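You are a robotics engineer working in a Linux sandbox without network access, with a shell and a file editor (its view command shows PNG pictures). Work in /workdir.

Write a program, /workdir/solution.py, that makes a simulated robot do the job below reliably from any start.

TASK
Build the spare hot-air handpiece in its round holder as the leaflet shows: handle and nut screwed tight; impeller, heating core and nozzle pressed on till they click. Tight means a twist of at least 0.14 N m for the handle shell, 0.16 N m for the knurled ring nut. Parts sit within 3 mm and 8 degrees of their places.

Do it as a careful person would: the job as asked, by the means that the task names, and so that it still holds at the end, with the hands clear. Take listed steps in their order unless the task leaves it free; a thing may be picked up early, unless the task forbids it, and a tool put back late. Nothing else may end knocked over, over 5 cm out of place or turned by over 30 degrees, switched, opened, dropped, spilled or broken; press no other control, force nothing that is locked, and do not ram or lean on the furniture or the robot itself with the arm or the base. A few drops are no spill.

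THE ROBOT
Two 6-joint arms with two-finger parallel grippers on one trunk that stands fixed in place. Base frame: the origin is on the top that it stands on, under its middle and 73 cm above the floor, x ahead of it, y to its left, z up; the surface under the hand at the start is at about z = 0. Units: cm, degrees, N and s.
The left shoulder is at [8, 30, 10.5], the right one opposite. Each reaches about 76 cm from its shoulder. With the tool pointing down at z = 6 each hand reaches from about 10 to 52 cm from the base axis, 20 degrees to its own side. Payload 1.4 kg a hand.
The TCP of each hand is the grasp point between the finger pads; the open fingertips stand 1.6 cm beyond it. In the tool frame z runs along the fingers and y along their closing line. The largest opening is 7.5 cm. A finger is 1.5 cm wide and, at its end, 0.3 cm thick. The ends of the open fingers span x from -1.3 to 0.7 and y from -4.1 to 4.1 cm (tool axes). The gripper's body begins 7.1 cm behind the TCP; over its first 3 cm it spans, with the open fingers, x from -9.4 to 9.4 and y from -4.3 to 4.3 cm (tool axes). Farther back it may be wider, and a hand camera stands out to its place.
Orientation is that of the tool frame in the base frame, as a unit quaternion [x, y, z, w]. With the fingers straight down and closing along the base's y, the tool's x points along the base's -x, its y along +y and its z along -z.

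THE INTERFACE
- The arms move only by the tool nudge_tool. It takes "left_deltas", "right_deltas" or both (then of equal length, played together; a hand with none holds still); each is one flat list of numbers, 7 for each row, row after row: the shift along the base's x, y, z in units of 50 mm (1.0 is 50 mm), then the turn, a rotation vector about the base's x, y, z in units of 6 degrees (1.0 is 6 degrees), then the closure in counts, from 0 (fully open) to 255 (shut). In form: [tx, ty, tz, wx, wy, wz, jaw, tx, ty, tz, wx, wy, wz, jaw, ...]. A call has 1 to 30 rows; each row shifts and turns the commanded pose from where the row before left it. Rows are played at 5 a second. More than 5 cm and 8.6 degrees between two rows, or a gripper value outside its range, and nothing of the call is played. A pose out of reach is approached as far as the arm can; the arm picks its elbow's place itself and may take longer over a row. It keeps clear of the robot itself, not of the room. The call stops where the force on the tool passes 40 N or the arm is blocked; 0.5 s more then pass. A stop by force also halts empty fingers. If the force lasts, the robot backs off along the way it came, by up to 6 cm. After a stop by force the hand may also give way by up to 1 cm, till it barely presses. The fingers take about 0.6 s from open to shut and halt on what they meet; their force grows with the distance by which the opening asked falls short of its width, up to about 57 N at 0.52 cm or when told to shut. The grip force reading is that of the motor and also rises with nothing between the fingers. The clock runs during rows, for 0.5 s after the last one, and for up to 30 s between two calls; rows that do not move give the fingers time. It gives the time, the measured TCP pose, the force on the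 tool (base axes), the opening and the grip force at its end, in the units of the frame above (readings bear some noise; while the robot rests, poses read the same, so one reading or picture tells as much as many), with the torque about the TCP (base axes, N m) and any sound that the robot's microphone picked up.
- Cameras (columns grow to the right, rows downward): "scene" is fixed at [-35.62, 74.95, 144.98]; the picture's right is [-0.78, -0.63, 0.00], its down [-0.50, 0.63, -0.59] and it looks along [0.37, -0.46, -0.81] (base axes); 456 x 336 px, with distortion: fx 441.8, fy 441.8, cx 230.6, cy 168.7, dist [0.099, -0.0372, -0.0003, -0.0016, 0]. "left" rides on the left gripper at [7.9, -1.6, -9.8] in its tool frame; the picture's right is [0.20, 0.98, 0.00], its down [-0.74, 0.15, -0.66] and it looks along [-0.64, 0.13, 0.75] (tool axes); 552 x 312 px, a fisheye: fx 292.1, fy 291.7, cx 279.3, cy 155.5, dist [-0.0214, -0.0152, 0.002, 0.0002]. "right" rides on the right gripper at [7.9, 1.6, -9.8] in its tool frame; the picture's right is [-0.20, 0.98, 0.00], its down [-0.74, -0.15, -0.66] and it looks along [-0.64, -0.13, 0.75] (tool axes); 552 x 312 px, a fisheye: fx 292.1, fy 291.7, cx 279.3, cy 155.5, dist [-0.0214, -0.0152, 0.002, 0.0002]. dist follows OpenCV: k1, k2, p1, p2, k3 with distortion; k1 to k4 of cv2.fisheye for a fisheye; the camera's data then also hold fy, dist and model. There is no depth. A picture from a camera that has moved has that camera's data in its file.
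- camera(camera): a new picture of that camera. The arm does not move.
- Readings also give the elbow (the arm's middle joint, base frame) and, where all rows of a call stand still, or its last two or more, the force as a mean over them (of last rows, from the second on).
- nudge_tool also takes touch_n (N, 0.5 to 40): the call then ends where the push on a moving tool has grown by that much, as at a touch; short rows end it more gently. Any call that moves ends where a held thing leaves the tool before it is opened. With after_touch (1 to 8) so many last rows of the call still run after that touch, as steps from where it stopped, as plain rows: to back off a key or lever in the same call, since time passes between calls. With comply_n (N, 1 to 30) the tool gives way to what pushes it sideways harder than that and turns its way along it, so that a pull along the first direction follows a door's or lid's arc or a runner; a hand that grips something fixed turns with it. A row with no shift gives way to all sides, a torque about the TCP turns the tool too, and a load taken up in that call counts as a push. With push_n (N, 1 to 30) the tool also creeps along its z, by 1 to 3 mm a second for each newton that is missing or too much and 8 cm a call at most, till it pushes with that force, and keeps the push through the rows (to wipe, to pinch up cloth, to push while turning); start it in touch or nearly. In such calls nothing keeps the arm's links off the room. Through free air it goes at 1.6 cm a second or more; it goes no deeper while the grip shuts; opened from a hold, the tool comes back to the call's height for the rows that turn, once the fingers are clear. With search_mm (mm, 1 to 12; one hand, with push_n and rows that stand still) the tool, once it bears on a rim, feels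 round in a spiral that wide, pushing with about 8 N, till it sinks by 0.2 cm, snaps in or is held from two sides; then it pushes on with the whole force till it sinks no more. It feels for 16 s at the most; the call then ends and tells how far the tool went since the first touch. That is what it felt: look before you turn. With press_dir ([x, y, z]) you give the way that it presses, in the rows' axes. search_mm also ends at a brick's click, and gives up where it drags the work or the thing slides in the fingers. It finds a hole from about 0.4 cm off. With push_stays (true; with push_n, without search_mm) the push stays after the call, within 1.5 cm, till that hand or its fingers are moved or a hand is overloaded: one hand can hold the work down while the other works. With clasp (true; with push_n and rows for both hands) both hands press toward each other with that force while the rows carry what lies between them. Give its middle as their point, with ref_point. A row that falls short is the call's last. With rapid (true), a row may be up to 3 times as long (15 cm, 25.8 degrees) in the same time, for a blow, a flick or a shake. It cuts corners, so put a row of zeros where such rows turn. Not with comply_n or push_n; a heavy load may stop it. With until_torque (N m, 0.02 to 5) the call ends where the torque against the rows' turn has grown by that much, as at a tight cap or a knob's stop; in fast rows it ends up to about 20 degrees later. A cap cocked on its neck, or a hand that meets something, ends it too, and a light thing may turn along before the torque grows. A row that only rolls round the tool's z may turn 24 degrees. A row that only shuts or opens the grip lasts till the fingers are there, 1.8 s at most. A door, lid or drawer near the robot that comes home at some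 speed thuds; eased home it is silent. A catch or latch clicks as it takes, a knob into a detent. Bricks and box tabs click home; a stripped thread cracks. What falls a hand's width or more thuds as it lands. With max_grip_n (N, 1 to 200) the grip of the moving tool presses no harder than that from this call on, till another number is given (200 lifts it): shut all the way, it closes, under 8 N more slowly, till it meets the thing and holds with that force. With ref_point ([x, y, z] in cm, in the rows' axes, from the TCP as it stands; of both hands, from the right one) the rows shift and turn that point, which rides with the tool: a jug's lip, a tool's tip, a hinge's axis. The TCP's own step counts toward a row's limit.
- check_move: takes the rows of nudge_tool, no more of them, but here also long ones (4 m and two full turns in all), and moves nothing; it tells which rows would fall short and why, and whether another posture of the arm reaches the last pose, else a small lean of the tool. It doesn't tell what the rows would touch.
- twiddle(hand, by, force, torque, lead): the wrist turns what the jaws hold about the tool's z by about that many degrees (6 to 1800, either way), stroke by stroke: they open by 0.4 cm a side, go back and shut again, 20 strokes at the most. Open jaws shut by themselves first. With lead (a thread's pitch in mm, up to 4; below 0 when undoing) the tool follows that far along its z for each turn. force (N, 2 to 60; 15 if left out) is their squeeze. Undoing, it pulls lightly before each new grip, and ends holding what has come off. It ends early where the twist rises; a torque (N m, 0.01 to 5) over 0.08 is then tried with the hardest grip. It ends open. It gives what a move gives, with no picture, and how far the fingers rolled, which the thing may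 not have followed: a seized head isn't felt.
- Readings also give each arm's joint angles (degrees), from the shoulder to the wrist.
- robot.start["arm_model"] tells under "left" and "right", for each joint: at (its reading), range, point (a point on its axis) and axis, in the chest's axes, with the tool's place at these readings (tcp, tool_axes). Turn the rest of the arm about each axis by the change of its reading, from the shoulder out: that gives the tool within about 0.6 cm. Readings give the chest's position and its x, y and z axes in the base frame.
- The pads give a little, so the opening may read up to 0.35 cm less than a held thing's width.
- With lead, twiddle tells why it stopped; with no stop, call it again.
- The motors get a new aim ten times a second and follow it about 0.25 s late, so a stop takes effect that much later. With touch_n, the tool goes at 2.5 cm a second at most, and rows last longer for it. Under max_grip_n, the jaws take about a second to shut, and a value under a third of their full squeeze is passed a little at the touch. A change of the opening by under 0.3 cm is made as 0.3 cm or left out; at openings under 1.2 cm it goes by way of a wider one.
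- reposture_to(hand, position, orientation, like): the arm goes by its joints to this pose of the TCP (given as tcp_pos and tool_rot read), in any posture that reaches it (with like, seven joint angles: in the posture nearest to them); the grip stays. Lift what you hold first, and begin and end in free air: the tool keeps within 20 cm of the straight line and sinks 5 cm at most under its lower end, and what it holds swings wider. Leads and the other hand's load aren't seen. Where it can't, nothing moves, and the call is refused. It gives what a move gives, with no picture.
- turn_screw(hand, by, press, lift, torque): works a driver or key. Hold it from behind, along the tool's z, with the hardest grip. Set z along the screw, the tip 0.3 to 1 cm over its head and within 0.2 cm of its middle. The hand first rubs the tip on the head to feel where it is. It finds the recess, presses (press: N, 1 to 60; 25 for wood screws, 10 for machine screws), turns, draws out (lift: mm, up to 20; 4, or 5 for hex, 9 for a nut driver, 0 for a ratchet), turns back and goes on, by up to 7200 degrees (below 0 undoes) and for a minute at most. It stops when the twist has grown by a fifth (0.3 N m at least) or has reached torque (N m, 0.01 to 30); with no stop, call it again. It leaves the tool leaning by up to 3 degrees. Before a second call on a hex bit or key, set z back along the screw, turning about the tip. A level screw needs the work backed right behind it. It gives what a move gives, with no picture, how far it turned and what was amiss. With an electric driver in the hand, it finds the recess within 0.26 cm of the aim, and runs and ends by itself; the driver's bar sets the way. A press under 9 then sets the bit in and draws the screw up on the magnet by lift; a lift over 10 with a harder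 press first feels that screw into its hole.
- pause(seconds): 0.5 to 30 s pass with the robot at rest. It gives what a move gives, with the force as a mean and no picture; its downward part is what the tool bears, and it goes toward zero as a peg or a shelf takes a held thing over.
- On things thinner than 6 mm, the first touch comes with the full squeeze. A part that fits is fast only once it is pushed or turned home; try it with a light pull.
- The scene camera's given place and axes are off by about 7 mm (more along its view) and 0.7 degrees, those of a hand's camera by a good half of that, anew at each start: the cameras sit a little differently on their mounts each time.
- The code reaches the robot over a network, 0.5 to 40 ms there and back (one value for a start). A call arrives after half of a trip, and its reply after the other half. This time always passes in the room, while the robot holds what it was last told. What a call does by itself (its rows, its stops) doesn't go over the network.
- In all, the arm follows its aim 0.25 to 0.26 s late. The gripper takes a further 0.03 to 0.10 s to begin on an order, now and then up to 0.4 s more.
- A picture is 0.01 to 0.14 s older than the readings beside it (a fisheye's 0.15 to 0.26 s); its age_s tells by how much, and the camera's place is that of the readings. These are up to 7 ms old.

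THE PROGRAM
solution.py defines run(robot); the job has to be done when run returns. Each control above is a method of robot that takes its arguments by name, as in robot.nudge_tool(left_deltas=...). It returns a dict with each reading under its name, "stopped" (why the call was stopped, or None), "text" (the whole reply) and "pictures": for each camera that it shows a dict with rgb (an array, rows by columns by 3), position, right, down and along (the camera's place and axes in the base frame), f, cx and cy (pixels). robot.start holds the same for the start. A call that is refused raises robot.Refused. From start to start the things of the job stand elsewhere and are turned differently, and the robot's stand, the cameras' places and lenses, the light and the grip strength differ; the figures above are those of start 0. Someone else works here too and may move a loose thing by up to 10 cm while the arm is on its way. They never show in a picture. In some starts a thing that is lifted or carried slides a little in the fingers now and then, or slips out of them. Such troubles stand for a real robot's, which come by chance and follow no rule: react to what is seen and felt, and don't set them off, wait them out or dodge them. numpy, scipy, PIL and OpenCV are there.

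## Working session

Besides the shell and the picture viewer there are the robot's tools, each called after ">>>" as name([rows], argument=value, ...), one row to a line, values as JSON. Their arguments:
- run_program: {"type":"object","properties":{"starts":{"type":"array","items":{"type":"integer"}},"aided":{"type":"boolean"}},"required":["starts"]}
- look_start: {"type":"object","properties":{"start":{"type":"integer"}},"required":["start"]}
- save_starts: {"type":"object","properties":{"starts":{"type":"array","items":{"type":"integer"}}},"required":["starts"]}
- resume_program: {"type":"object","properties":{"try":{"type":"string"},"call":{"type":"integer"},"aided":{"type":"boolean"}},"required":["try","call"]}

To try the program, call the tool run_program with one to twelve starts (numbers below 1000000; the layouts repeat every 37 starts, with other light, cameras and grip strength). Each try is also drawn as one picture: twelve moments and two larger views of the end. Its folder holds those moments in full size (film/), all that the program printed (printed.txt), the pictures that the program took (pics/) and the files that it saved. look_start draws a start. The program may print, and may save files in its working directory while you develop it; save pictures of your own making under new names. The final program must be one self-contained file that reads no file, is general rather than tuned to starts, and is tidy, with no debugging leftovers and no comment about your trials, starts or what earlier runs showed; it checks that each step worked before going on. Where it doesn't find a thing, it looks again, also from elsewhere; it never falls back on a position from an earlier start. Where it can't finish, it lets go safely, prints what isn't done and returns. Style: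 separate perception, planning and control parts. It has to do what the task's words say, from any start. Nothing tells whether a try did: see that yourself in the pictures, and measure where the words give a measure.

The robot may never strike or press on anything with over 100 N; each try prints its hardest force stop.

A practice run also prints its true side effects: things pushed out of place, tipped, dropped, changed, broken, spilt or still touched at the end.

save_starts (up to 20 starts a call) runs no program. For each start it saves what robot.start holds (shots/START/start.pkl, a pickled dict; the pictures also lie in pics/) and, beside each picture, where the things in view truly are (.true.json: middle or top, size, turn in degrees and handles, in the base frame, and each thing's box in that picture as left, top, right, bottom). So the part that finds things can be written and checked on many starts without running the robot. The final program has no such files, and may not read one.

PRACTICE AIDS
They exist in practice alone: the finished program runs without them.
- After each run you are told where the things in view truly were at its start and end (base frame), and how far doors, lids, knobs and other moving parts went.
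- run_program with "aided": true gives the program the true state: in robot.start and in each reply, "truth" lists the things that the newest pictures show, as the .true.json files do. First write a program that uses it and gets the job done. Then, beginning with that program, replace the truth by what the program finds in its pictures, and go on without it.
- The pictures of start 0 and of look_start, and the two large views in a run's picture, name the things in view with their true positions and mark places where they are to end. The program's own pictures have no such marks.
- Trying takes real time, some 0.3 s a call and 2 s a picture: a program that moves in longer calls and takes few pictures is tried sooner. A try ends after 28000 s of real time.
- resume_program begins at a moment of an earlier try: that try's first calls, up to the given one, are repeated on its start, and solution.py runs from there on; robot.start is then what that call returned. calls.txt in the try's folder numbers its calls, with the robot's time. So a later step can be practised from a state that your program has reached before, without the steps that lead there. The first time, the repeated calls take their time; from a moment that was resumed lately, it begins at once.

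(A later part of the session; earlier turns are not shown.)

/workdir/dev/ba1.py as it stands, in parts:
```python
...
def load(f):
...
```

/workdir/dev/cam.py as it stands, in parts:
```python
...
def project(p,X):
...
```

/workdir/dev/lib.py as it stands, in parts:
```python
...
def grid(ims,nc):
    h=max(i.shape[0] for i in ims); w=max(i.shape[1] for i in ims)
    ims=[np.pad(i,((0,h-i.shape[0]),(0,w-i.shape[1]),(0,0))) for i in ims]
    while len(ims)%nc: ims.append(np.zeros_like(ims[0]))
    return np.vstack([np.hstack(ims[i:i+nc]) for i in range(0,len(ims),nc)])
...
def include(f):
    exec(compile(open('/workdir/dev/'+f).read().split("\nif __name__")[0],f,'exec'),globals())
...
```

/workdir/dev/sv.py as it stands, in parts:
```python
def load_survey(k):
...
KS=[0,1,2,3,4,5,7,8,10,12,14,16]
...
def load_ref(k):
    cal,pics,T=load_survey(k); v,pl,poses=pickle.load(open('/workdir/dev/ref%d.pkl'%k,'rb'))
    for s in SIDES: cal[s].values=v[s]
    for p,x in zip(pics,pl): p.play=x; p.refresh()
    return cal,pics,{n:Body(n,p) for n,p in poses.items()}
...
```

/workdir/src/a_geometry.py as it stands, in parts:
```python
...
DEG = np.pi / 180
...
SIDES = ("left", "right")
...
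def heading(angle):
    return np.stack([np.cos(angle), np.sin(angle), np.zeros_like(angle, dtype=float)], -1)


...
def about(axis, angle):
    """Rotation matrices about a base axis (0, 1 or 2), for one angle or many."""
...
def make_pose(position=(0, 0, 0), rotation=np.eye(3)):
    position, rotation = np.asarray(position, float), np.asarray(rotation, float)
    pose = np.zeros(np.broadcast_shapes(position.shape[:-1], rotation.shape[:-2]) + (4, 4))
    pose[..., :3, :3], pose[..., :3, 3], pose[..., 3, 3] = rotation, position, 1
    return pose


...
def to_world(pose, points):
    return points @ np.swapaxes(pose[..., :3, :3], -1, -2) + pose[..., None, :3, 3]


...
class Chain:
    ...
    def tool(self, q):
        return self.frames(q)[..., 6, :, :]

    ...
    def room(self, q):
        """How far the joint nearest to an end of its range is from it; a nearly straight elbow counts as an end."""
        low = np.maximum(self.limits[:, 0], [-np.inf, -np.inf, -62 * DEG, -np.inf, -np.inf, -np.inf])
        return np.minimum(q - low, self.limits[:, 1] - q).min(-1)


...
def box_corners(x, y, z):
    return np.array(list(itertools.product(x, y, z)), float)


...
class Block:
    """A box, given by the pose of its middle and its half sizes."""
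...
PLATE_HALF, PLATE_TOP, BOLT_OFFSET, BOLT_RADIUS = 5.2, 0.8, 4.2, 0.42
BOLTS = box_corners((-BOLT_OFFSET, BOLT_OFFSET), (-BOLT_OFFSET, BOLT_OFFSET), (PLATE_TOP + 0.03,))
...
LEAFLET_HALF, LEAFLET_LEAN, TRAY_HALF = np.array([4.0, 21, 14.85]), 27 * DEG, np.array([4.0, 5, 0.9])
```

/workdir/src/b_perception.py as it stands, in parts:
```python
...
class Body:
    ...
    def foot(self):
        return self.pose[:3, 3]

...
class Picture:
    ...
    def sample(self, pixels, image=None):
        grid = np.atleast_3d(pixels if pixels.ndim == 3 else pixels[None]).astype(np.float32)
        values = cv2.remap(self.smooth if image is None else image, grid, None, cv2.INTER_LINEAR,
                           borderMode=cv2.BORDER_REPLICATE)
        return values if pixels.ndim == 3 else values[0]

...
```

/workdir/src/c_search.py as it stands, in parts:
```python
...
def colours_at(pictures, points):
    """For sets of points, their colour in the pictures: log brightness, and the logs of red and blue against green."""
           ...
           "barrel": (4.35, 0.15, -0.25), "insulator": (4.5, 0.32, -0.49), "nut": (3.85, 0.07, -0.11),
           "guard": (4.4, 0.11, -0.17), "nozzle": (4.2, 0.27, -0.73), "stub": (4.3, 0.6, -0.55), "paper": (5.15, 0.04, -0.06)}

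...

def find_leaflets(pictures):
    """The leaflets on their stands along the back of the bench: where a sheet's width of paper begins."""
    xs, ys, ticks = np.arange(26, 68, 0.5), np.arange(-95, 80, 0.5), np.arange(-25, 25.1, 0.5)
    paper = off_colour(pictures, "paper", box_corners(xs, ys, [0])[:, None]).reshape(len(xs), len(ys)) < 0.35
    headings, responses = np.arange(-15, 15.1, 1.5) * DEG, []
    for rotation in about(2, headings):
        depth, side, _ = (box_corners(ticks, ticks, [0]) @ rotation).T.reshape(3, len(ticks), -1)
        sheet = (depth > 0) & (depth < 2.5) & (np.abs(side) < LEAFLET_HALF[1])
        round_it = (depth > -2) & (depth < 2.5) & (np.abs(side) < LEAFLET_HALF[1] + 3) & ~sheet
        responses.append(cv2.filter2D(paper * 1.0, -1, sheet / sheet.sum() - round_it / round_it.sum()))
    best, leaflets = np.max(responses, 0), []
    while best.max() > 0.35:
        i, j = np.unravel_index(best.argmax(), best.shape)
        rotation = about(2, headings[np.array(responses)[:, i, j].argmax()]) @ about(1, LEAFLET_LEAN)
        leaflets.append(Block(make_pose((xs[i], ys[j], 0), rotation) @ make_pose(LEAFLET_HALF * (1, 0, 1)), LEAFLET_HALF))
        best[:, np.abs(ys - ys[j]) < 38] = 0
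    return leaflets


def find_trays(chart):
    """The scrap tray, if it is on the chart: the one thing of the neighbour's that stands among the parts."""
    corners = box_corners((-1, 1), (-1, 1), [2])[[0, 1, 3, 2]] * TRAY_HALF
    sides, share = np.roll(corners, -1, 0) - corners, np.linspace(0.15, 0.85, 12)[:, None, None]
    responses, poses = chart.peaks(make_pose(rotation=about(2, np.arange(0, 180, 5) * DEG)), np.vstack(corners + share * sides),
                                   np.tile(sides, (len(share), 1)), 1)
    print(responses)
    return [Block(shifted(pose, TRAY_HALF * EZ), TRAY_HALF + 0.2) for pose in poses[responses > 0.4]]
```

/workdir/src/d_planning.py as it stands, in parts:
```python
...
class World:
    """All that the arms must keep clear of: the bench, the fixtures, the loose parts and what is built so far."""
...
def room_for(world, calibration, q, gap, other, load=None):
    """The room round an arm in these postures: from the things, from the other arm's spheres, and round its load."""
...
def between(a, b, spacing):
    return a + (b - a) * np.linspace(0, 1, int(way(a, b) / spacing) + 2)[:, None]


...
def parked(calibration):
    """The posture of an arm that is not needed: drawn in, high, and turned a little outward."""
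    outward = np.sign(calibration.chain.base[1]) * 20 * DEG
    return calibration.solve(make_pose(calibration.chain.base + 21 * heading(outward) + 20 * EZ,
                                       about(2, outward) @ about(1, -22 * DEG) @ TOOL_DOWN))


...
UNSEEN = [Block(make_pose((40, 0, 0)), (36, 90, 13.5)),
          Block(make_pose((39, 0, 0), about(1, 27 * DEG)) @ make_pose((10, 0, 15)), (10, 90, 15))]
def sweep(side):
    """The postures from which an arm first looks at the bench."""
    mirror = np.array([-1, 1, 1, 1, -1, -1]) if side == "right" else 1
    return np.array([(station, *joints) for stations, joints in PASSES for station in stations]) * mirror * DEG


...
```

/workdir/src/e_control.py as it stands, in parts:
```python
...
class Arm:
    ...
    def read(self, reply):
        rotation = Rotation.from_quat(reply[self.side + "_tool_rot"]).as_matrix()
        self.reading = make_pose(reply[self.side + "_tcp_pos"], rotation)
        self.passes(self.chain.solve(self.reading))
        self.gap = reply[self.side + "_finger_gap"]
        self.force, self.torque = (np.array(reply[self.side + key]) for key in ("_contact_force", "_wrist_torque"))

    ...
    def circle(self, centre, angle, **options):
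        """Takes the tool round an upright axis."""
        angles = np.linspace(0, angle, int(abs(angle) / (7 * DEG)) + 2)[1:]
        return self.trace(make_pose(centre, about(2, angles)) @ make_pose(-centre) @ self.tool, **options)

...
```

```bash
cd /workdir; cat dev/lib.py dev/aid.py dev/mk.py dev/sv.py dev/c1.py dev/t8.py; ls dev runs
```

```text
import glob, pickle, sys
for _f in sorted(glob.glob('/workdir/src/[a-e]_*.py')): exec(compile(open(_f).read(),_f,'exec'))
np.set_printoptions(precision=2,suppress=True,linewidth=200)
LONG={'drum':'blower drum','motor':'blower motor','damper':'yellow damper ring','impeller':'white impeller','handle':'handle shell','sleeve':'blue grip sleeve','trim':'red trim ring','core':'ceramic heating core','mica':'mica sleeve','barrel':'steel barrel','insulator':'orange insulating ring','nut':'knurled ring nut','guard':'perforated heat guard','nozzle':'brass nozzle'}
SHORT={v:k for k,v in LONG.items()}
def truth_pose(t):
    y,ti=np.radians([t['yaw'],t['tilt']]); c=np.array(t['centre'],float)
    if t['tilt']<45: R=about(2,y-np.pi/2)
    else: R=about(2,y)@about(1,ti)
    if t['name']=='blower drum': c=c-R[:,0]
    return make_pose(c-R[:,2]*t['size'][2]/2,R)
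def grid(ims,nc):
    h=max(i.shape[0] for i in ims); w=max(i.shape[1] for i in ims)
    ims=[np.pad(i,((0,h-i.shape[0]),(0,w-i.shape[1]),(0,0))) for i in ims]
    while len(ims)%nc: ims.append(np.zeros_like(ims[0]))
    return np.vstack([np.hstack(ims[i:i+nc]) for i in range(0,len(ims),nc)])
def draw(pic,bodies,sc=1.5,around=None,size=300,half=None,gamma=0.75,text=None,others=()):
    if around is None: M=np.array([[-sc,0,551*sc],[0,-sc,311*sc]]); wh=(int(552*sc),int(312*sc))
    else:
        uv=pic.project(around); sc=size/2/(half*292/np.linalg.norm(around-pic.eye)); M=np.array([[-sc,0,uv[0]*sc+size/2],[0,-sc,uv[1]*sc+size/2]]); wh=(size,size)
    im=cv2.warpAffine((255*(pic.rgb[...,::-1]/255.)**gamma).astype('u1'),M,wh,flags=cv2.INTER_CUBIC)
    for k,o in enumerate(outlines_of([pic],bodies,others)):
        col=(255,0,255) if o.body is bodies[0] else (255,255,0)
        for u in o.place()[1]: cv2.circle(im,tuple(((M[:,:2]@u+M[:,2])*16).astype(int)),12,col,-1,cv2.LINE_AA,4)
    if text: cv2.putText(im,text,(3,14),0,0.5,(0,255,255),1)
    return im
def include(f):
    exec(compile(open('/workdir/dev/'+f).read().split("\nif __name__")[0],f,'exec'),globals())
def plot(series,w=500,h=220,title='',x=None):
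    im=np.full((h,w,3),255,'u1'); S=[np.asarray(s,float) for s in series]
    lo=min(np.nanmin(s) for s in S); hi=max(np.nanmax(s) for s in S)+1e-9
    cols=[(0,0,220),(0,150,0),(220,0,0),(0,150,200),(150,0,150),(100,100,100)]
    Y=lambda v:h-10-(v-lo)/(hi-lo)*(h-30)
    cv2.line(im,(0,int(Y(0))),(w,int(Y(0))),(200,200,200))
    for s,c in zip(S,cols*3):
        xx=np.arange(len(s)) if x is None else np.asarray(x)
        P=np.c_[5+(xx-xx.min())/(np.ptp(xx)+1e-9)*(w-10),Y(s)]
        cv2.polylines(im,[(P*16).astype('i4')],False,c,1,cv2.LINE_AA,4)
    cv2.putText(im,'%s [%.2f, %.2f]'%(title,lo,hi),(3,13),0,0.45,(0,0,0),1); return im

import pickle, time
np.set_printoptions(precision=2,suppress=True,linewidth=220)
#LIB
T0=time.time()
LOG=open('log.txt','w')
def log(*a):
    print(*a,file=LOG,flush=True)
def fmt(x):
    if isinstance(x,np.ndarray) and x.shape==(6,): return str(x*np.r_[[10]*3,[1/DEG]*3])
    if isinstance(x,float): return '%.2f'%x
    return str(x)
class Spy:
    def __init__(s,robot): s.r=robot; s.start=robot.start; s.Refused=robot.Refused; s.truth={}; s.n=0; s.upd(robot.start); s.last=robot.start
    def upd(s,r):
        for t in r.get('truth') or []: s.truth[SHORT.get(t['name'],t['name'])]=t
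        s.seen=[SHORT.get(t['name']) for t in r.get('truth') or []]
    def __getattr__(s,k):
        def f(**kw):
            r=getattr(s.r,k)(**kw); s.n+=1; s.upd(r)
            if k!='camera':
                s.last=r
                extra=[l for l in r['text'].split('\n') if not l.startswith(('t:','left_','right_','chest','left joints allow','right joints allow','stops so far')) and l.strip()]
                if extra or r['stopped']: log('   [call %d %s]'%(s.n,k),{a:b for a,b in kw.items() if 'deltas' not in a},'STOP:',r['stopped'],'|',' / '.join(extra)[:400])
            return r
        return f
NPIC=[0]
def note(self,kind,*w):
    spy=self.rig.robot
    def tr(b):
        t=spy.truth.get(b.name)
        if t is None or b.name not in spy.seen: return b.name+' (no truth)'
        T=truth_pose(t); m=T[:3,3]+T[:3,2]*b.shape.height/2
        return '%s z %.2f tilt %.1f/%s err %s'%(b.name,b.foot[2],angle_between(b.axis,EZ)/DEG,t['tilt'],((b.middle-m)*10).round(1))
    head='%d t=%.0f w=%.0f %s'%(spy.n,spy.last['t'],time.time()-T0,kind)
    if kind=='take':
        n,p,b,tw=w; log(head,tr(b),'moved',fmt(tw),'play',fmt(p.play),'sup %.2f'%Outline(p,b).support())
        cv2.imwrite('v%03d_take_%s.jpg'%(spy.n,n),draw(p,[b],around=b.middle,half=b.shape.reach*1.5,size=400))
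    elif kind=='measure':
        n,ps,b,g=w; log(head,tr(b),'|',tr(g),'| rel',to_local(g.pose,b.foot)*10,'sup',np.array([[o.support() if o.count else -1 for x in (b,g) for o in [Outline(p,x,[b]+list(self.world.built.values()))]] for p in ps]).ravel(),'ang %.1f'%(angle_between(b.axis,g.axis)/DEG),'play',fmt(ps[0].play),fmt(ps[1].play))
        B=[b]+[x for x in self.world.built.values() if x is not b]
        cv2.imwrite('v%03d_meas_%s.jpg'%(spy.n,n),np.hstack([draw(p,bb,around=b.foot,half=4.5,size=400) for p in ps for bb in (B,[])]))
    else: log(head,*[fmt(x) for x in w])
Job.note=note
def fixtures(W,hy,xl=50.5):
    for x,y in ((xl,hy-2),(39.7,hy-51)):
        R=about(1,27*DEG); W.fixtures.append(Block(make_pose(np.array([x,y,0])+R@[5,0,15],R),(5,21,15)))
    W.fixtures.append(Block(make_pose((26.5,hy-40.5,0.9)),(4,5,.9)))
    for y in (30,-30): W.fixtures.append(Block(make_pose((6,y,4)),(4.5,4.5,4)))
    W.fixtures.append(Block(make_pose((-1,0,40)),(4,4,40)))
def save_state(job,name):
    st=dict(loose={n:b.pose for n,b in job.world.loose.items()},built={n:b.pose for n,b in job.world.built.items()},
      arms={s:(a.calibration.values,a.jaw,a.slack,a.held and a.held.name,a.grip) for s,a in job.arms.items()},fix=[(f.pose,f.half) for f in job.world.fixtures])
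    pickle.dump(st,open('state_%s.pkl'%name,'wb')); log('== state',name,'call',job.rig.robot.n)
def load_state(job,st):
    job.world.loose={n:Body(n,np.array(p)) for n,p in st['loose'].items()}
    job.world.built={}
    for n,p in st['built'].items(): add_built(job,Body(n,np.array(p)))
    job.world.fixtures=[Block(np.array(p),h) for p,h in st['fix']]
    for s,(v,jaw,slack,held,grip) in st['arms'].items():
        a=job.arms[s]; a.calibration.values=np.array(v); a.jaw=jaw; a.slack=np.array(slack)
        if held: a.grip=np.array(grip); a.held=Body(held,a.tool@inverse(a.grip))
def add_built(job,b):
    if b.name=='holder': job.world.built[b.name]=b; return
    step=[s for s in STEPS if s.name==b.name][0]
    job.world.build(step,step.seat if abs(b.foot[2]-step.seat)<=abs(b.foot[2]-step.rest)+.1 else step.rest)
def truths(job,names):
    t=job.rig.robot.truth
    return ' | '.join('%s %s foot %.2f tilt %s yaw %s'%(n,t[n]['centre'],t[n]['centre'][2]-t[n]['size'][2]/2,t[n]['tilt'],t[n]['yaw']) for n in names)
# usage: mk.py main.py [state.pkl]  -> builds solution.py for development
import sys,glob,pickle,numpy as np
src=''.join(open(f).read() for f in sorted(glob.glob('/workdir/src/[a-f]_*.py')))
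lib=open('/workdir/dev/lib.py').read(); lib=lib[lib.index('LONG='):lib.index('def include')]
aid=open('/workdir/dev/aid.py').read().replace('#LIB',lib)
def plain(x):
    if isinstance(x,np.ndarray): return x.tolist()
    if isinstance(x,dict): return {k:plain(v) for k,v in x.items()}
    if isinstance(x,(list,tuple)): return [plain(v) for v in x]
    if isinstance(x,np.generic): return x.item()
    return x
st='STATE=%r\n'%(plain(pickle.load(open(sys.argv[2],'rb'))) if len(sys.argv)>2 else None)
open('/workdir/solution.py','w').write(src+aid+st+open(sys.argv[1]).read())
def load_survey(k):
    f=sorted(glob.glob('/workdir/runs/*_start%d/sv.pkl'%k))[-1]; S=pickle.load(open(f,'rb'))
    cal={s:Calibration(Chain(S['model'][s],np.array([0,0,S['chest'][2]])),s) for s in SIDES}
    pics=[];T={}
    for d in S['D']:
        p=dict(d['pic']); p['rgb']=cv2.imdecode(p['rgb'],1); o=SIDES[d['side']=='left']
        pics.append(Picture(p,cal[d['side']],d['gap'],d['slack'],(cal[o],*d['other'])))
        T.update({t['name']:t for t in d['truth']})
    return cal,pics,T
KS=[0,1,2,3,4,5,7,8,10,12,14,16]
def true_bodies(T):
    B=[Body(SHORT[n],truth_pose(t)).expect([.04,.04,.01 if t['tilt']<45 else .05],(0.01 if t['tilt']<45 else 0.5)*DEG) for n,t in T.items() if n in SHORT]
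    c=T['scrap tray']['centre']
    return B+[Body('holder',make_pose((c[0]+6.5,c[1]+40.5,0),about(2,np.pi))).expect([.3,.3,.01],.01*DEG,2*DEG)]
def load_ref(k):
    cal,pics,T=load_survey(k); v,pl,poses=pickle.load(open('/workdir/dev/ref%d.pkl'%k,'rb'))
    for s in SIDES: cal[s].values=v[s]
    for p,x in zip(pics,pl): p.play=x; p.refresh()
    return cal,pics,{n:Body(n,p) for n,p in poses.items()}
def cal_error(pics,ref,B):
    """per picture: error (cm) of where the parts seem to be, and after removing the common rigid part"""
    A=[];Bp=[]
    for p,r in zip(pics,ref):
        X=np.array([b.middle for b in B.values()]); u=r.project(X); ok=r.contains(u)&(np.linalg.norm(X-r.eye,axis=1)<45)
        for x,uu in zip(X[ok],u[ok]): A.append(p.on_level(uu,x[2])); Bp.append(x)
    A,Bp=np.array(A),np.array(Bp); M=np.c_[Bp[:,:2],np.ones(len(A))]; fit=M@np.linalg.lstsq(M,A[:,:2],rcond=None)[0]
    e=np.linalg.norm(A[:,:2]-fit,axis=1)
    return 'abs %.2f rel med %.2f p90 %.2f max %.2f'%(np.linalg.norm(A-Bp,axis=1).mean(),np.median(e),np.percentile(e,90),e.max())
def run(robot):
    job=Job(Spy(robot)); spy=job.rig.robot; D=[]
    job.world.fixtures=UNSEEN+[Block(make_pose((-1,0,40)),(4,4,40))]
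    for arm in job.arms.values():
        arm.slide(raised(arm.calibration,arm.tool),3)
    job.park(job.arms['right'])
    for side,arm in job.arms.items():
        for q in sweep(side):
            job.travel(arm,q); o=job.rig.other(arm)
            r=spy.camera(camera=side); d=dict(r['pictures'][side]); d['rgb']=cv2.imencode('.png',d['rgb'])[1]
            D.append(dict(side=side,pic=d,truth=r.get('truth'),gap=arm.gap,slack=arm.slack,other=(o.q,o.gap),t=spy.last['t']))
        job.park(arm)
    log('done',spy.last['t'],time.time()-T0)
    pickle.dump(dict(D=D,model=robot.start['arm_model'],chest=robot.start['chest position']),open('sv.pkl','wb'))
exec(open('/workdir/dev/lib.py').read()); include('sv.py')
import time
for k in KS:
    cal,pics,B=load_ref(k); t=time.time(); L=find_leaflets(pics); t=time.time()-t
    D=pickle.load(open(sorted(glob.glob('/workdir/runs/*_start%d/sv.pkl'%k))[-1],'rb'))['D']
    print(k,'%.1f'%t,[(*(l.pose@[-4,0,-14.85,1])[:2].round(1).tolist(),round(azimuth(l.pose[:3,1])/DEG-90)) for l in L],{(round(t['centre'][0]-9.65,1),t['centre'][1],t['yaw']+90) for d in D for t in d['truth'] if t['name']=='leaflet'},[b.pose[:2,3] for b in find_trays(Chart(pics,(0,B['holder'].foot[1]-48),(66,B['holder'].foot[1]+48)))])
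    if k==7:
        ims=[]
        for p in pics[4:8]+pics[21:24]+pics[10:11]:
            im=p.rgb[...,::-1].copy()
            for r,z,c in ((6.5,0,(0,0,255)),(6.5,2,(0,255,0)),(4,8,(255,0,0))):
                for u in p.project(r*heading(np.arange(40)*np.pi/20)+z*EZ): cv2.circle(im,tuple(u.astype(int)),1,c,-1)
            for y in (30,-30):
                for u in p.project(box_corners(np.arange(1.5,11,3),(y-4.5,y+4.5),(0,8))): cv2.circle(im,tuple(u.astype(int)),2,(0,255,255),-1)
            ims.append(im[::-1,::-1])
        cv2.imwrite('view/a.png',grid(ims[:6],3))
dev:
aid.py
ba1.py
base.py
base2.py
c1.py
cal0.pkl
cal1.pkl
cal10.pkl
cal12.pkl
cal14.pkl
cal16.pkl
cal2.pkl
cal3.pkl
cal4.pkl
cal5.pkl
cal7.pkl
cal8.pkl
cam.py
crops.py
e1.py
e2.py
err1.py
fing.py
fing2.py
fing3.py
fit0.py
h1.py
k1.py
kin.py
leaf.py
lib.py
m0.py
m1.py
m2.py
m3.py
mk.py
mont.py
own0.pkl
own1.pkl
own10.pkl
own12.pkl
own14.pkl
own16.pkl
own2.pkl
own3.pkl
own4.pkl
own5.pkl
own7.pkl
own8.pkl
p1.py
p2.py
p3.py
p4.py
p5.py
ref0.pkl
ref1.pkl
ref10.pkl
ref12.pkl
ref14.pkl
ref16.pkl
ref2.pkl
ref3.pkl
ref4.pkl
ref5.pkl
ref7.pkl
ref8.pkl
s1.pkl
sc1.py
sc2.py
sc3.py
sh1.py
sh2.py
show.py
sv.py
t.py
t1.py
t2.py
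t3.py
t4.py
t5.py
t6.py
t7.py
t8.py
tab.py
v1.py
v2.py

runs:
002_start1
003_start1
004_start1
006_start1
007_start38
008_start1
009_start0
009_start12
009_start3
009_start5
010_start1
010_start3
011_start1
012_start1
013_start1
014_start1
015_start1
016_start1
017_start1
018_start1
019_start1
020_start1
021_start1
022_start1
023_start1
024_start1
025_start1
026_start1
027_start1
027_start4
027_start7
028_start1
028_start7
029_start0
029_start10
029_start12
029_start14
029_start16
029_start2
029_start3
029_start4
029_start5
029_start8
```

```bash
cd /workdir; export OMP_NUM_THREADS=1 OPENBLAS_NUM_THREADS=1; cat > dev/t9.py <<'E'
exec(open('/workdir/dev/lib.py').read()); include('sv.py')
ims=[]
for k in [0,3,5,7,12,16]:
    cal,pics,B=load_ref(k)
    xs,ys=np.arange(20,72,0.25),np.arange(-95,85,0.25)
    P=box_corners(xs,ys,[0]).reshape(len(xs),len(ys),3)
    tot=0;W=1e-6
    for p in pics:
        px=p.project(P); w=p.sample(px,p.clear)*np.linalg.norm(P-p.eye,axis=2).clip(25)**-3*3e4
        tot=tot+p.sample(px)*w[...,None]; W=W+w[...,None]
    im=(tot/W)[::-1,::-1,::-1].clip(0,255).astype('u1').copy()
    D=pickle.load(open(sorted(glob.glob('/workdir/runs/*_start%d/sv.pkl'%k))[-1],'rb'))['D']
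    for x,y,a in {(round(t['centre'][0]-9.65,1),t['centre'][1],t['yaw']+90) for d in D for t in d['truth'] if t['name']=='leaflet'}:
        e=[np.array([x,y,0])+s*21*heading(np.radians(a+90)) for s in (1,-1)]
        for q in e: cv2.circle(im,(int((85-q[1])*4),int((72-q[0])*4)),3,(0,0,255),-1)
    ims.append(im)
cv2.imwrite('view/a.png',grid(ims,2))
E
python dev/t9.py
```

```text
(no output)
```

View /workdir/view/a.png

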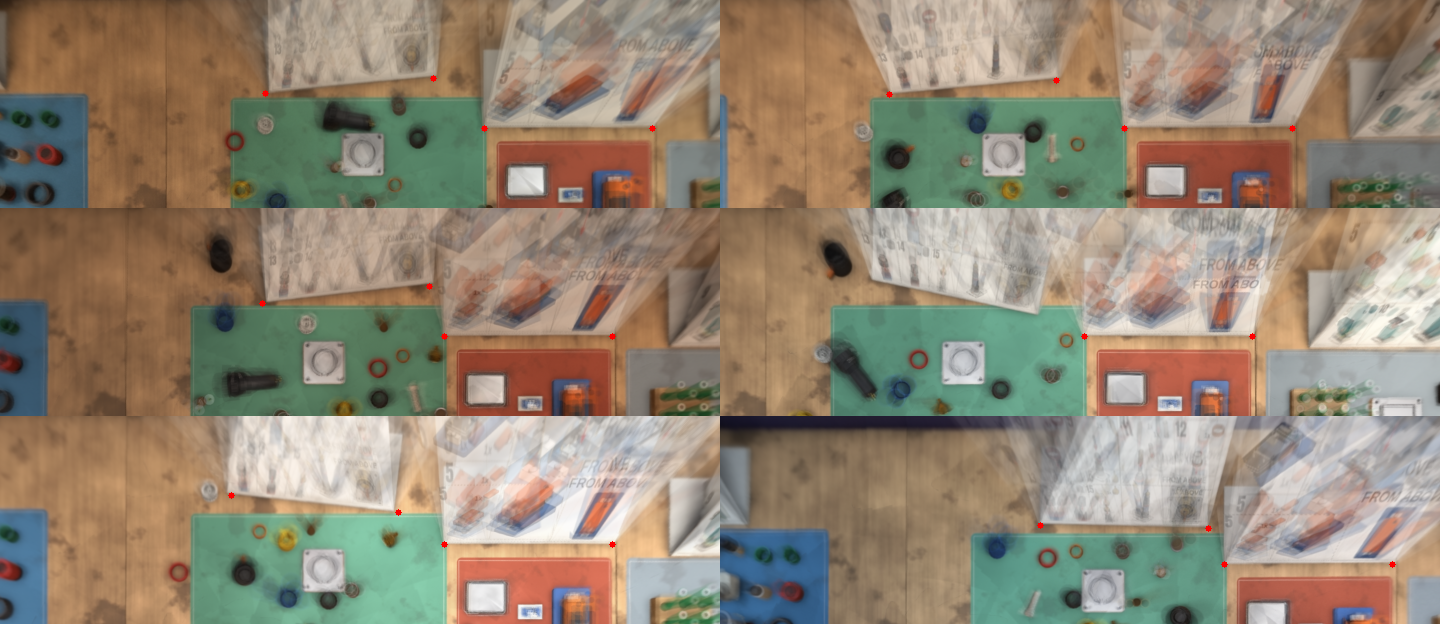

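```bash
cd /workdir; export OMP_NUM_THREADS=1 OPENBLAS_NUM_THREADS=1; cat > dev/t9.py <<'E'
exec(open('/workdir/dev/lib.py').read()); include('sv.py')
ims=[]
for k in KS:
    cal,pics,B=load_ref(k); h=B['holder'].foot
    xs,ys=np.arange(h[0]+2,h[0]+32,0.5),np.arange(h[1]-80,h[1]+45,0.5)
    C=colours_at(pics,box_corners(xs,ys,[0])[:,None]).reshape(len(xs),len(ys),3)
    hc=colours_at(pics,to_world(B['holder'].pose,box_corners((-4.4,-2,0,2,4.4),(-4.4,4.4),[.8]))[None])[0]
    print(k,hc,'paper',np.median(C[(xs>h[0]+22)][:,np.abs(ys-h[1])<8],(0,1)),'nb',np.median(C[(xs>h[0]+7.5)&(xs<h[0]+10)][:,np.abs(ys-h[1]+51)<18],(0,1)),'wood',np.median(C[(xs<h[0]+16)][:,ys-h[1]>36],(0,1)),'mat',np.median(C[(xs<h[0]+12)][:,np.abs(ys-h[1])<25],(0,1)))
    s=np.hypot(C[...,1]-hc[1],C[...,2]-hc[2])
    ims.append(cv2.resize((np.clip(1-s/0.4,0,1)*255).astype('u1')[::-1,::-1],None,fx=2,fy=2)[...,None].repeat(3,2))
cv2.imwrite('view/a.png',grid(ims,3))
E
python dev/t9.py
```

```text
0 [ 4.73  0.03 -0.04] paper [ 5.14  0.08 -0.11] nb [ 5.18  0.06 -0.1 ] wood [ 4.68  0.32 -0.39] mat [ 4.64 -0.34 -0.23]
1 [ 4.97  0.04 -0.05] paper [ 5.3   0.06 -0.1 ] nb [ 5.29  0.03 -0.09] wood [ 4.94  0.27 -0.38] mat [ 4.83 -0.35 -0.23]
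2 [ 4.73  0.01 -0.03] paper [ 5.03  0.05 -0.1 ] nb [ 5.13  0.05 -0.08] wood [ 4.8   0.23 -0.33] mat [ 4.66 -0.4  -0.22]
3 [ 4.94  0.04 -0.02] paper [ 5.17  0.09 -0.09] nb [ 5.14  0.09 -0.09] wood [ 4.92  0.27 -0.35] mat [ 4.76 -0.36 -0.22]
4 [ 4.88  0.04 -0.02] paper [ 5.24  0.07 -0.09] nb [ 5.29  0.06 -0.09] wood [ 4.85  0.26 -0.35] mat [ 4.72 -0.37 -0.21]
5 [ 4.79  0.09 -0.05] paper [ 5.1   0.12 -0.11] nb [ 5.06  0.14 -0.13] wood [ 4.69  0.3  -0.35] mat [ 4.65 -0.32 -0.25]
7 [ 5.   -0.02  0.03] paper [ 5.34  0.02 -0.04] nb [ 5.36  0.04 -0.05] wood [ 4.97  0.2  -0.29] mat [ 4.89 -0.43 -0.16]
8 [ 4.94  0.03 -0.04] paper [ 5.21  0.06 -0.11] nb [ 5.08  0.06 -0.09] wood [ 4.89  0.24 -0.36] mat [ 4.72 -0.38 -0.24]
10 [ 4.81  0.03 -0.02] paper [ 5.26  0.05 -0.07] nb [ 5.21  0.06 -0.08] wood [ 4.83  0.24 -0.31] mat [ 4.76 -0.39 -0.2 ]
12 [5.11 0.02 0.  ] paper [ 5.41  0.04 -0.04] nb [ 5.47  0.02 -0.03] wood [ 4.96  0.26 -0.32] mat [ 5.03 -0.37 -0.18]
14 [4.91 0.04 0.  ] paper [ 5.35  0.07 -0.07] nb [ 5.25  0.09 -0.09] wood [ 5.06  0.25 -0.31] mat [ 4.88 -0.36 -0.2 ]
16 [ 4.97 -0.01  0.04] paper [ 5.31 -0.   -0.  ] nb [ 5.31  0.03 -0.01] wood [ 4.94  0.15 -0.22] mat [ 4.87 -0.42 -0.13]
```

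View /workdir/view/a.png

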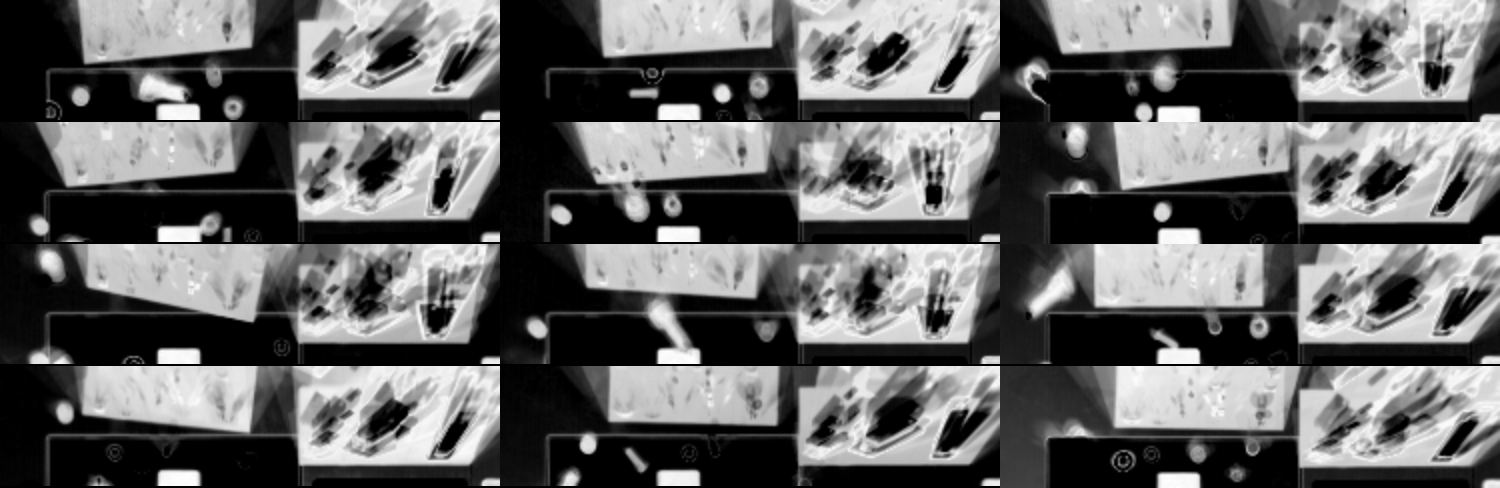

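```bash
cd /workdir; export OMP_NUM_THREADS=1 OPENBLAS_NUM_THREADS=1; python - <<'E'
s=open('src/c_search.py').read()
a=s.index('def find_leaflets'); b=s.index('def find_trays')
s=s[:a]+'''def find_leaflets(pictures, holder):
    """The leaflets on their stands behind the holder and to its sides: where a sheet's width of paper begins."""
    xs, ys = holder.foot[0] + np.arange(0, 32, 0.5), holder.foot[1] + np.arange(-85, 60, 0.5)
    colours = colours_at(pictures, box_corners(xs, ys, [0])[:, None]).reshape(len(xs), len(ys), 3)
    white = colours_at(pictures, to_world(holder.pose, (BOLTS + np.roll(BOLTS, 1, 0) * (1, -1, 1)) / 2)[None])[0]
    paper = np.clip(1.3 - np.linalg.norm((colours - white)[..., 1:], axis=2) / 0.25, 0, 1) * (colours[..., 0] > white[0] - 0.3)
    ticks, headings, responses = np.arange(-25, 25.1, 0.5), np.arange(-18, 18.1, 1.5) * DEG, []
    for rotation in about(2, headings):
        depth, side, _ = (box_corners(ticks, ticks, [0]) @ rotation).T.reshape(3, len(ticks), -1)
        sheet = (depth > 0) & (depth < 2) & (np.abs(side) < LEAFLET_HALF[1])
        round_it = (depth > -1.5) & (depth < 2) & (np.abs(side) < LEAFLET_HALF[1] + 3) & ~sheet
        responses.append(cv2.filter2D(paper, -1, sheet / sheet.sum() - round_it / round_it.sum()))
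    best, leaflets = np.max(responses, 0), []
    while best.max() > 0.4:
        i, j = np.unravel_index(best.argmax(), best.shape)
        rotation = about(2, headings[np.array(responses)[:, i, j].argmax()]) @ about(1, LEAFLET_LEAN)
        leaflets.append(Block(make_pose((xs[i], ys[j], 0), rotation) @ make_pose(LEAFLET_HALF * (1, 0, 1)), LEAFLET_HALF + 0.3))
        print(best.max().round(2),end=' ')
        best[:, np.abs(ys - ys[j]) < 38] = 0
    return leaflets


'''+s[b:]
s=s.replace('    print(responses)\n','').replace(', "paper": (5.15, 0.04, -0.06)','')
s=s.replace("(BOLTS + np.roll(BOLTS, 1, 0) * (1, -1, 1)) / 2","box_corners((-2.5, 0, 2.5), (-4.3, 4.3), [PLATE_TOP])")
open('src/c_search.py','w').write(s)
s=open('dev/t8.py').read(); s=s[:s.index('    if k==7')].replace('find_leaflets(pics)',"find_leaflets(pics,B['holder'])"); open('dev/t8.py','w').write(s)
E
python dev/t8.py | cut -c1-230
```

```text
0.85 0.83 0 1.0 [(40.0, -57.0, 0), (51.0, -3.5, 6)] {(50.5, -2.4, 5.0), (39.8, -57.0, 0.0)} [array([ 26.6, -46.4])]
0.83 0.8 1 0.9 [(52.0, 1.5, 3), (40.0, -47.5, 0)] {(51.5, 2.4, 3.0), (39.8, -47.0, 0.0)} [array([ 26.4 , -36.39])]
0.87 0.77 2 1.0 [(53.0, 31.5, 3), (39.5, -26.5, 0)] {(39.8, -27.0, 0.0)} [array([ 26.6 , -16.39])]
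0.81 0.78 3 1.0 [(40.0, -36.5, 0), (50.5, 21.0, 6)] {(39.8, -37.0, 0.0), (50.1, 21.8, 5.0)} [array([ 26.6 , -26.58])]
0.87 0.65 4 0.9 [(40.0, -17.0, 0), (51.0, 29.5, 3)] {(40.0, -17.1, 1.0)} [array([26.6 , -6.61])]
0.82 0.8 5 0.9 [(40.0, -47.0, 0), (51.0, -2.5, 6)] {(39.8, -47.0, 0.0), (50.2, -1.5, 6.0)} [array([ 26.6, -36.6])]
0.87 0.71 7 0.9 [(49.5, 26.0, -12), (40.0, -26.5, -2)] {(39.8, -27.0, 0.0)} [array([ 26.6, -16.6])]
0.87 0.75 8 0.9 [(40.0, -27.5, 0), (52.5, 26.5, -4)] {(39.8, -27.0, 0.0)} [array([ 26.6, -16.6])]
0.89 0.84 10 0.9 [(49.0, -6.0, 0), (40.0, -57.0, 0)] {(48.8, -6.0, 0.0), (39.8, -57.0, 0.0)} [array([ 26.6 , -46.39])]
0.85 0.81 12 0.9 [(39.5, -47.0, 0), (50.5, 7.0, -6)] {(50.0, 6.2, -6.0), (39.8, -47.0, 0.0)} [array([ 26.4 , -36.59])]
0.88 0.77 14 0.9 [(50.5, -9.0, -2), (40.0, -58.5, 0)] {(39.8, -57.0, 0.0), (50.0, -9.7, -1.0)} [array([ 26.4 , -46.42])]
0.86 0.82 16 0.9 [(44.5, -16.0, -2), (35.0, -62.5, 0)] {(44.2, -16.2, -1.0), (34.8, -62.0, 0.0)} [array([ 21.6, -51.6])]
```

```bash
cd /workdir; export OMP_NUM_THREADS=1 OPENBLAS_NUM_THREADS=1; sed -i '/print(best.max().round(2)/d; s/LEAFLET_HALF + 0.3))/LEAFLET_HALF + (0.5, 1.2, 0.5)))/' src/c_search.py
cat > dev/t10.py <<'E'
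exec(open('/workdir/dev/lib.py').read()); include('sv.py')
for k in (0,16,3):
  cal,pics,B=load_ref(k)
  for foot in (39,34.5,33):
    W=World(); W.fixtures=[Block(make_pose((foot,0,0),about(1,27*DEG))@make_pose((10,0,15)),(10,90,15))]
    for s in SIDES[:1]:
        c=cal[s]; far=np.array([[0,0,500.]])
        Q=sweep(s); r=room_for(W,c,np.vstack([Q,parked(c)]),7.5,far)
        t=[room_for(W,c,between(a,b,1.5),7.5,far).min() for a,b in zip(Q,Q[1:])]
        print(k,foot,s,r.round(1),min(t).round(1))
E
python dev/t10.py; cat dev/m2.py | head -60; grep -h "STOP: [^N]" runs/*/log.txt | sed 's/.*STOP: //' | cut -c1-150 | sort | uniq -c | sort -rn | head -20
```

```text
0 39 left [3.5 3.5 3.5 3.5 3.5 3.5 3.5 3.5 3.5 3.5 3.5 3.5 3.5 3.5 3.5 3.5 3.5 3.5] 3.5
0 34.5 left [3.5 3.5 3.5 3.5 3.5 3.5 3.5 3.5 3.5 3.5 3.5 3.5 3.5 1.2 0.4 3.  3.5 3.5] 0.3
0 33 left [ 3.5  3.5  3.5  3.5  3.5  3.5  3.5  3.5  3.5  3.5  3.5  3.5  3.5 -0.1 -0.8  1.7  3.5  3.5] -0.8
16 39 left [3.5 3.5 3.5 3.5 3.5 3.5 3.5 3.5 3.5 3.5 3.5 3.5 3.5 3.5 3.5 3.5 3.5 3.5] 3.5
16 34.5 left [ 3.5  3.5  3.5  3.5  3.5  3.5  3.5  3.5  3.5  3.5  3.5  3.5  3.5  1.  -0.   2.5  3.5  3.5] -0.2
16 33 left [ 3.5  3.5  3.5  3.5  3.5  3.5  3.5  3.5  3.5  3.5  3.5  3.5  3.5 -0.4 -1.4  1.1  3.5  3.5] -1.4
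3 39 left [3.5 3.5 3.5 3.5 3.5 3.5 3.5 3.5 3.5 3.5 3.5 3.5 3.5 3.5 3.5 3.5 3.5 3.5] 3.5
3 34.5 left [ 3.5  3.5  3.5  3.5  3.5  3.5  3.5  3.5  3.5  3.5  3.5  3.5  3.5  0.5 -0.3  2.1  3.5  3.5] -0.3
3 33 left [ 3.5  3.5  3.5  3.5  3.5  3.5  3.5  3.5  3.5  3.5  3.5  3.5  3.5 -0.8 -1.6  0.8  3.5  3.5] -1.6
def run(robot):
    job=Job(Spy(robot)); load_state(job,STATE)
    step=STEPS[13]
    for _ in range(4):
        plan=Transfers(job.world,job.rig.calibrations,step.name).to_stack(step); arm=job.arms[plan.side]
        log('PLAN',plan.cost,plan.side,plan.early,plan.grip[:3,2],plan.goal[:3,3],plan.goal[:3,2])
        job.take(arm,job.world.loose[step.name],plan)
        if plan.early is not None: break
        job.set_down(arm,plan); job.rig.picture(arm); log(truths(job,['nozzle']),job.world.loose['nozzle'].middle)
    job.bring(arm,step,plan); save_state(job,'nozzle_over')
    other=job.rig.other(arm); ims=[]
    guide=job.measure(arm,step); job.hover(arm,step,guide,step.mouth+0.25,0.04)
    job.descend(arm,step,guide,step.rest-0.3)
    job.rig.picture(other); log(truths(job,['nozzle','barrel'])); save_state(job,'nozzle_rest')
    try: job.push_home(arm,step)
    except Setback as e: log(e)
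    job.world.build(step,step.seat); job.height_on_stack(arm,step); log(truths(job,['nozzle','barrel']))
      1 stopped in row 2 (right hand): the force on the tool passed its limit at 40 N (the readings are from after the stop); the commanded pose is now the me
      1 stopped in row 10 (left hand): the arm was blocked; the commanded pose is now the measured one | stopped in row 10 (left hand): the arm was blocked; t
```

```bash
cd /workdir; export OMP_NUM_THREADS=1 OPENBLAS_NUM_THREADS=1; cat > dev/t10.py <<'E'
exec(open('/workdir/dev/lib.py').read()); include('sv.py')
cal,pics,B=load_survey(0); c=cal['left']
W=World(); W.fixtures=[Block(make_pose((33.5,0,0),about(1,27*DEG))@make_pose((10,0,15)),(10,90,15))]
W2=World(); W2.fixtures=UNSEEN[:1]; far=np.array([[0,0,500.]])
for j in [(4,14,-23,47,-85),(-3,18,-20,47,-85),(-6,20,-20,47,-85),(-4,15,-16,47,-85),(-8,20,-17,47,-85),(-6,17,-14,47,-85),(-10,22,-18,47,-85)]:
    Q=np.array([(s,*j) for s in range(-74,51,5)])*DEG
    cam=c.tool(np.array((0,*j))*DEG)@c.mount
    print(j,'cam',cam[:3,3],cam[:3,2],'tcp',c.tool(np.array((0,*j))*DEG)[:3,3],'leaf %.1f parts %.1f'%(room_for(W,c,Q,7.5,far).min(),room_for(W2,c,Q,7.5,far).min()),(c.chain.room(Q).min()/DEG).round())
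E
python dev/t10.py
```

```text
(4, 14, -23, 47, -85) cam [32.11 43.24 31.69] [ 0.28  0.12 -0.95] tcp [35.6  45.09 19.64] leaf -0.1 parts 3.0 21.0
(-3, 18, -20, 47, -85) cam [28.93 43.24 33.  ] [ 0.28  0.12 -0.95] tcp [32.43 45.09 20.95] leaf 2.9 parts 3.5 18.0
(-6, 20, -20, 47, -85) cam [27.62 43.24 33.27] [ 0.3   0.12 -0.95] tcp [31.32 45.09 21.28] leaf 3.5 parts 3.5 18.0
(-4, 15, -16, 47, -85) cam [28.44 43.24 34.73] [ 0.28  0.12 -0.95] tcp [31.93 45.09 22.67] leaf 3.5 parts 3.5 14.0
(-8, 20, -17, 47, -85) cam [26.62 43.24 34.07] [ 0.28  0.12 -0.95] tcp [30.12 45.09 22.02] leaf 3.5 parts 3.5 15.0
(-6, 17, -14, 47, -85) cam [27.39 43.24 34.72] [ 0.25  0.12 -0.96] tcp [30.47 45.09 22.56] leaf 3.5 parts 3.5 12.0
(-10, 22, -18, 47, -85) cam [25.77 43.24 33.87] [ 0.3   0.12 -0.95] tcp [29.48 45.09 21.89] leaf 3.5 parts 3.5 16.0
```

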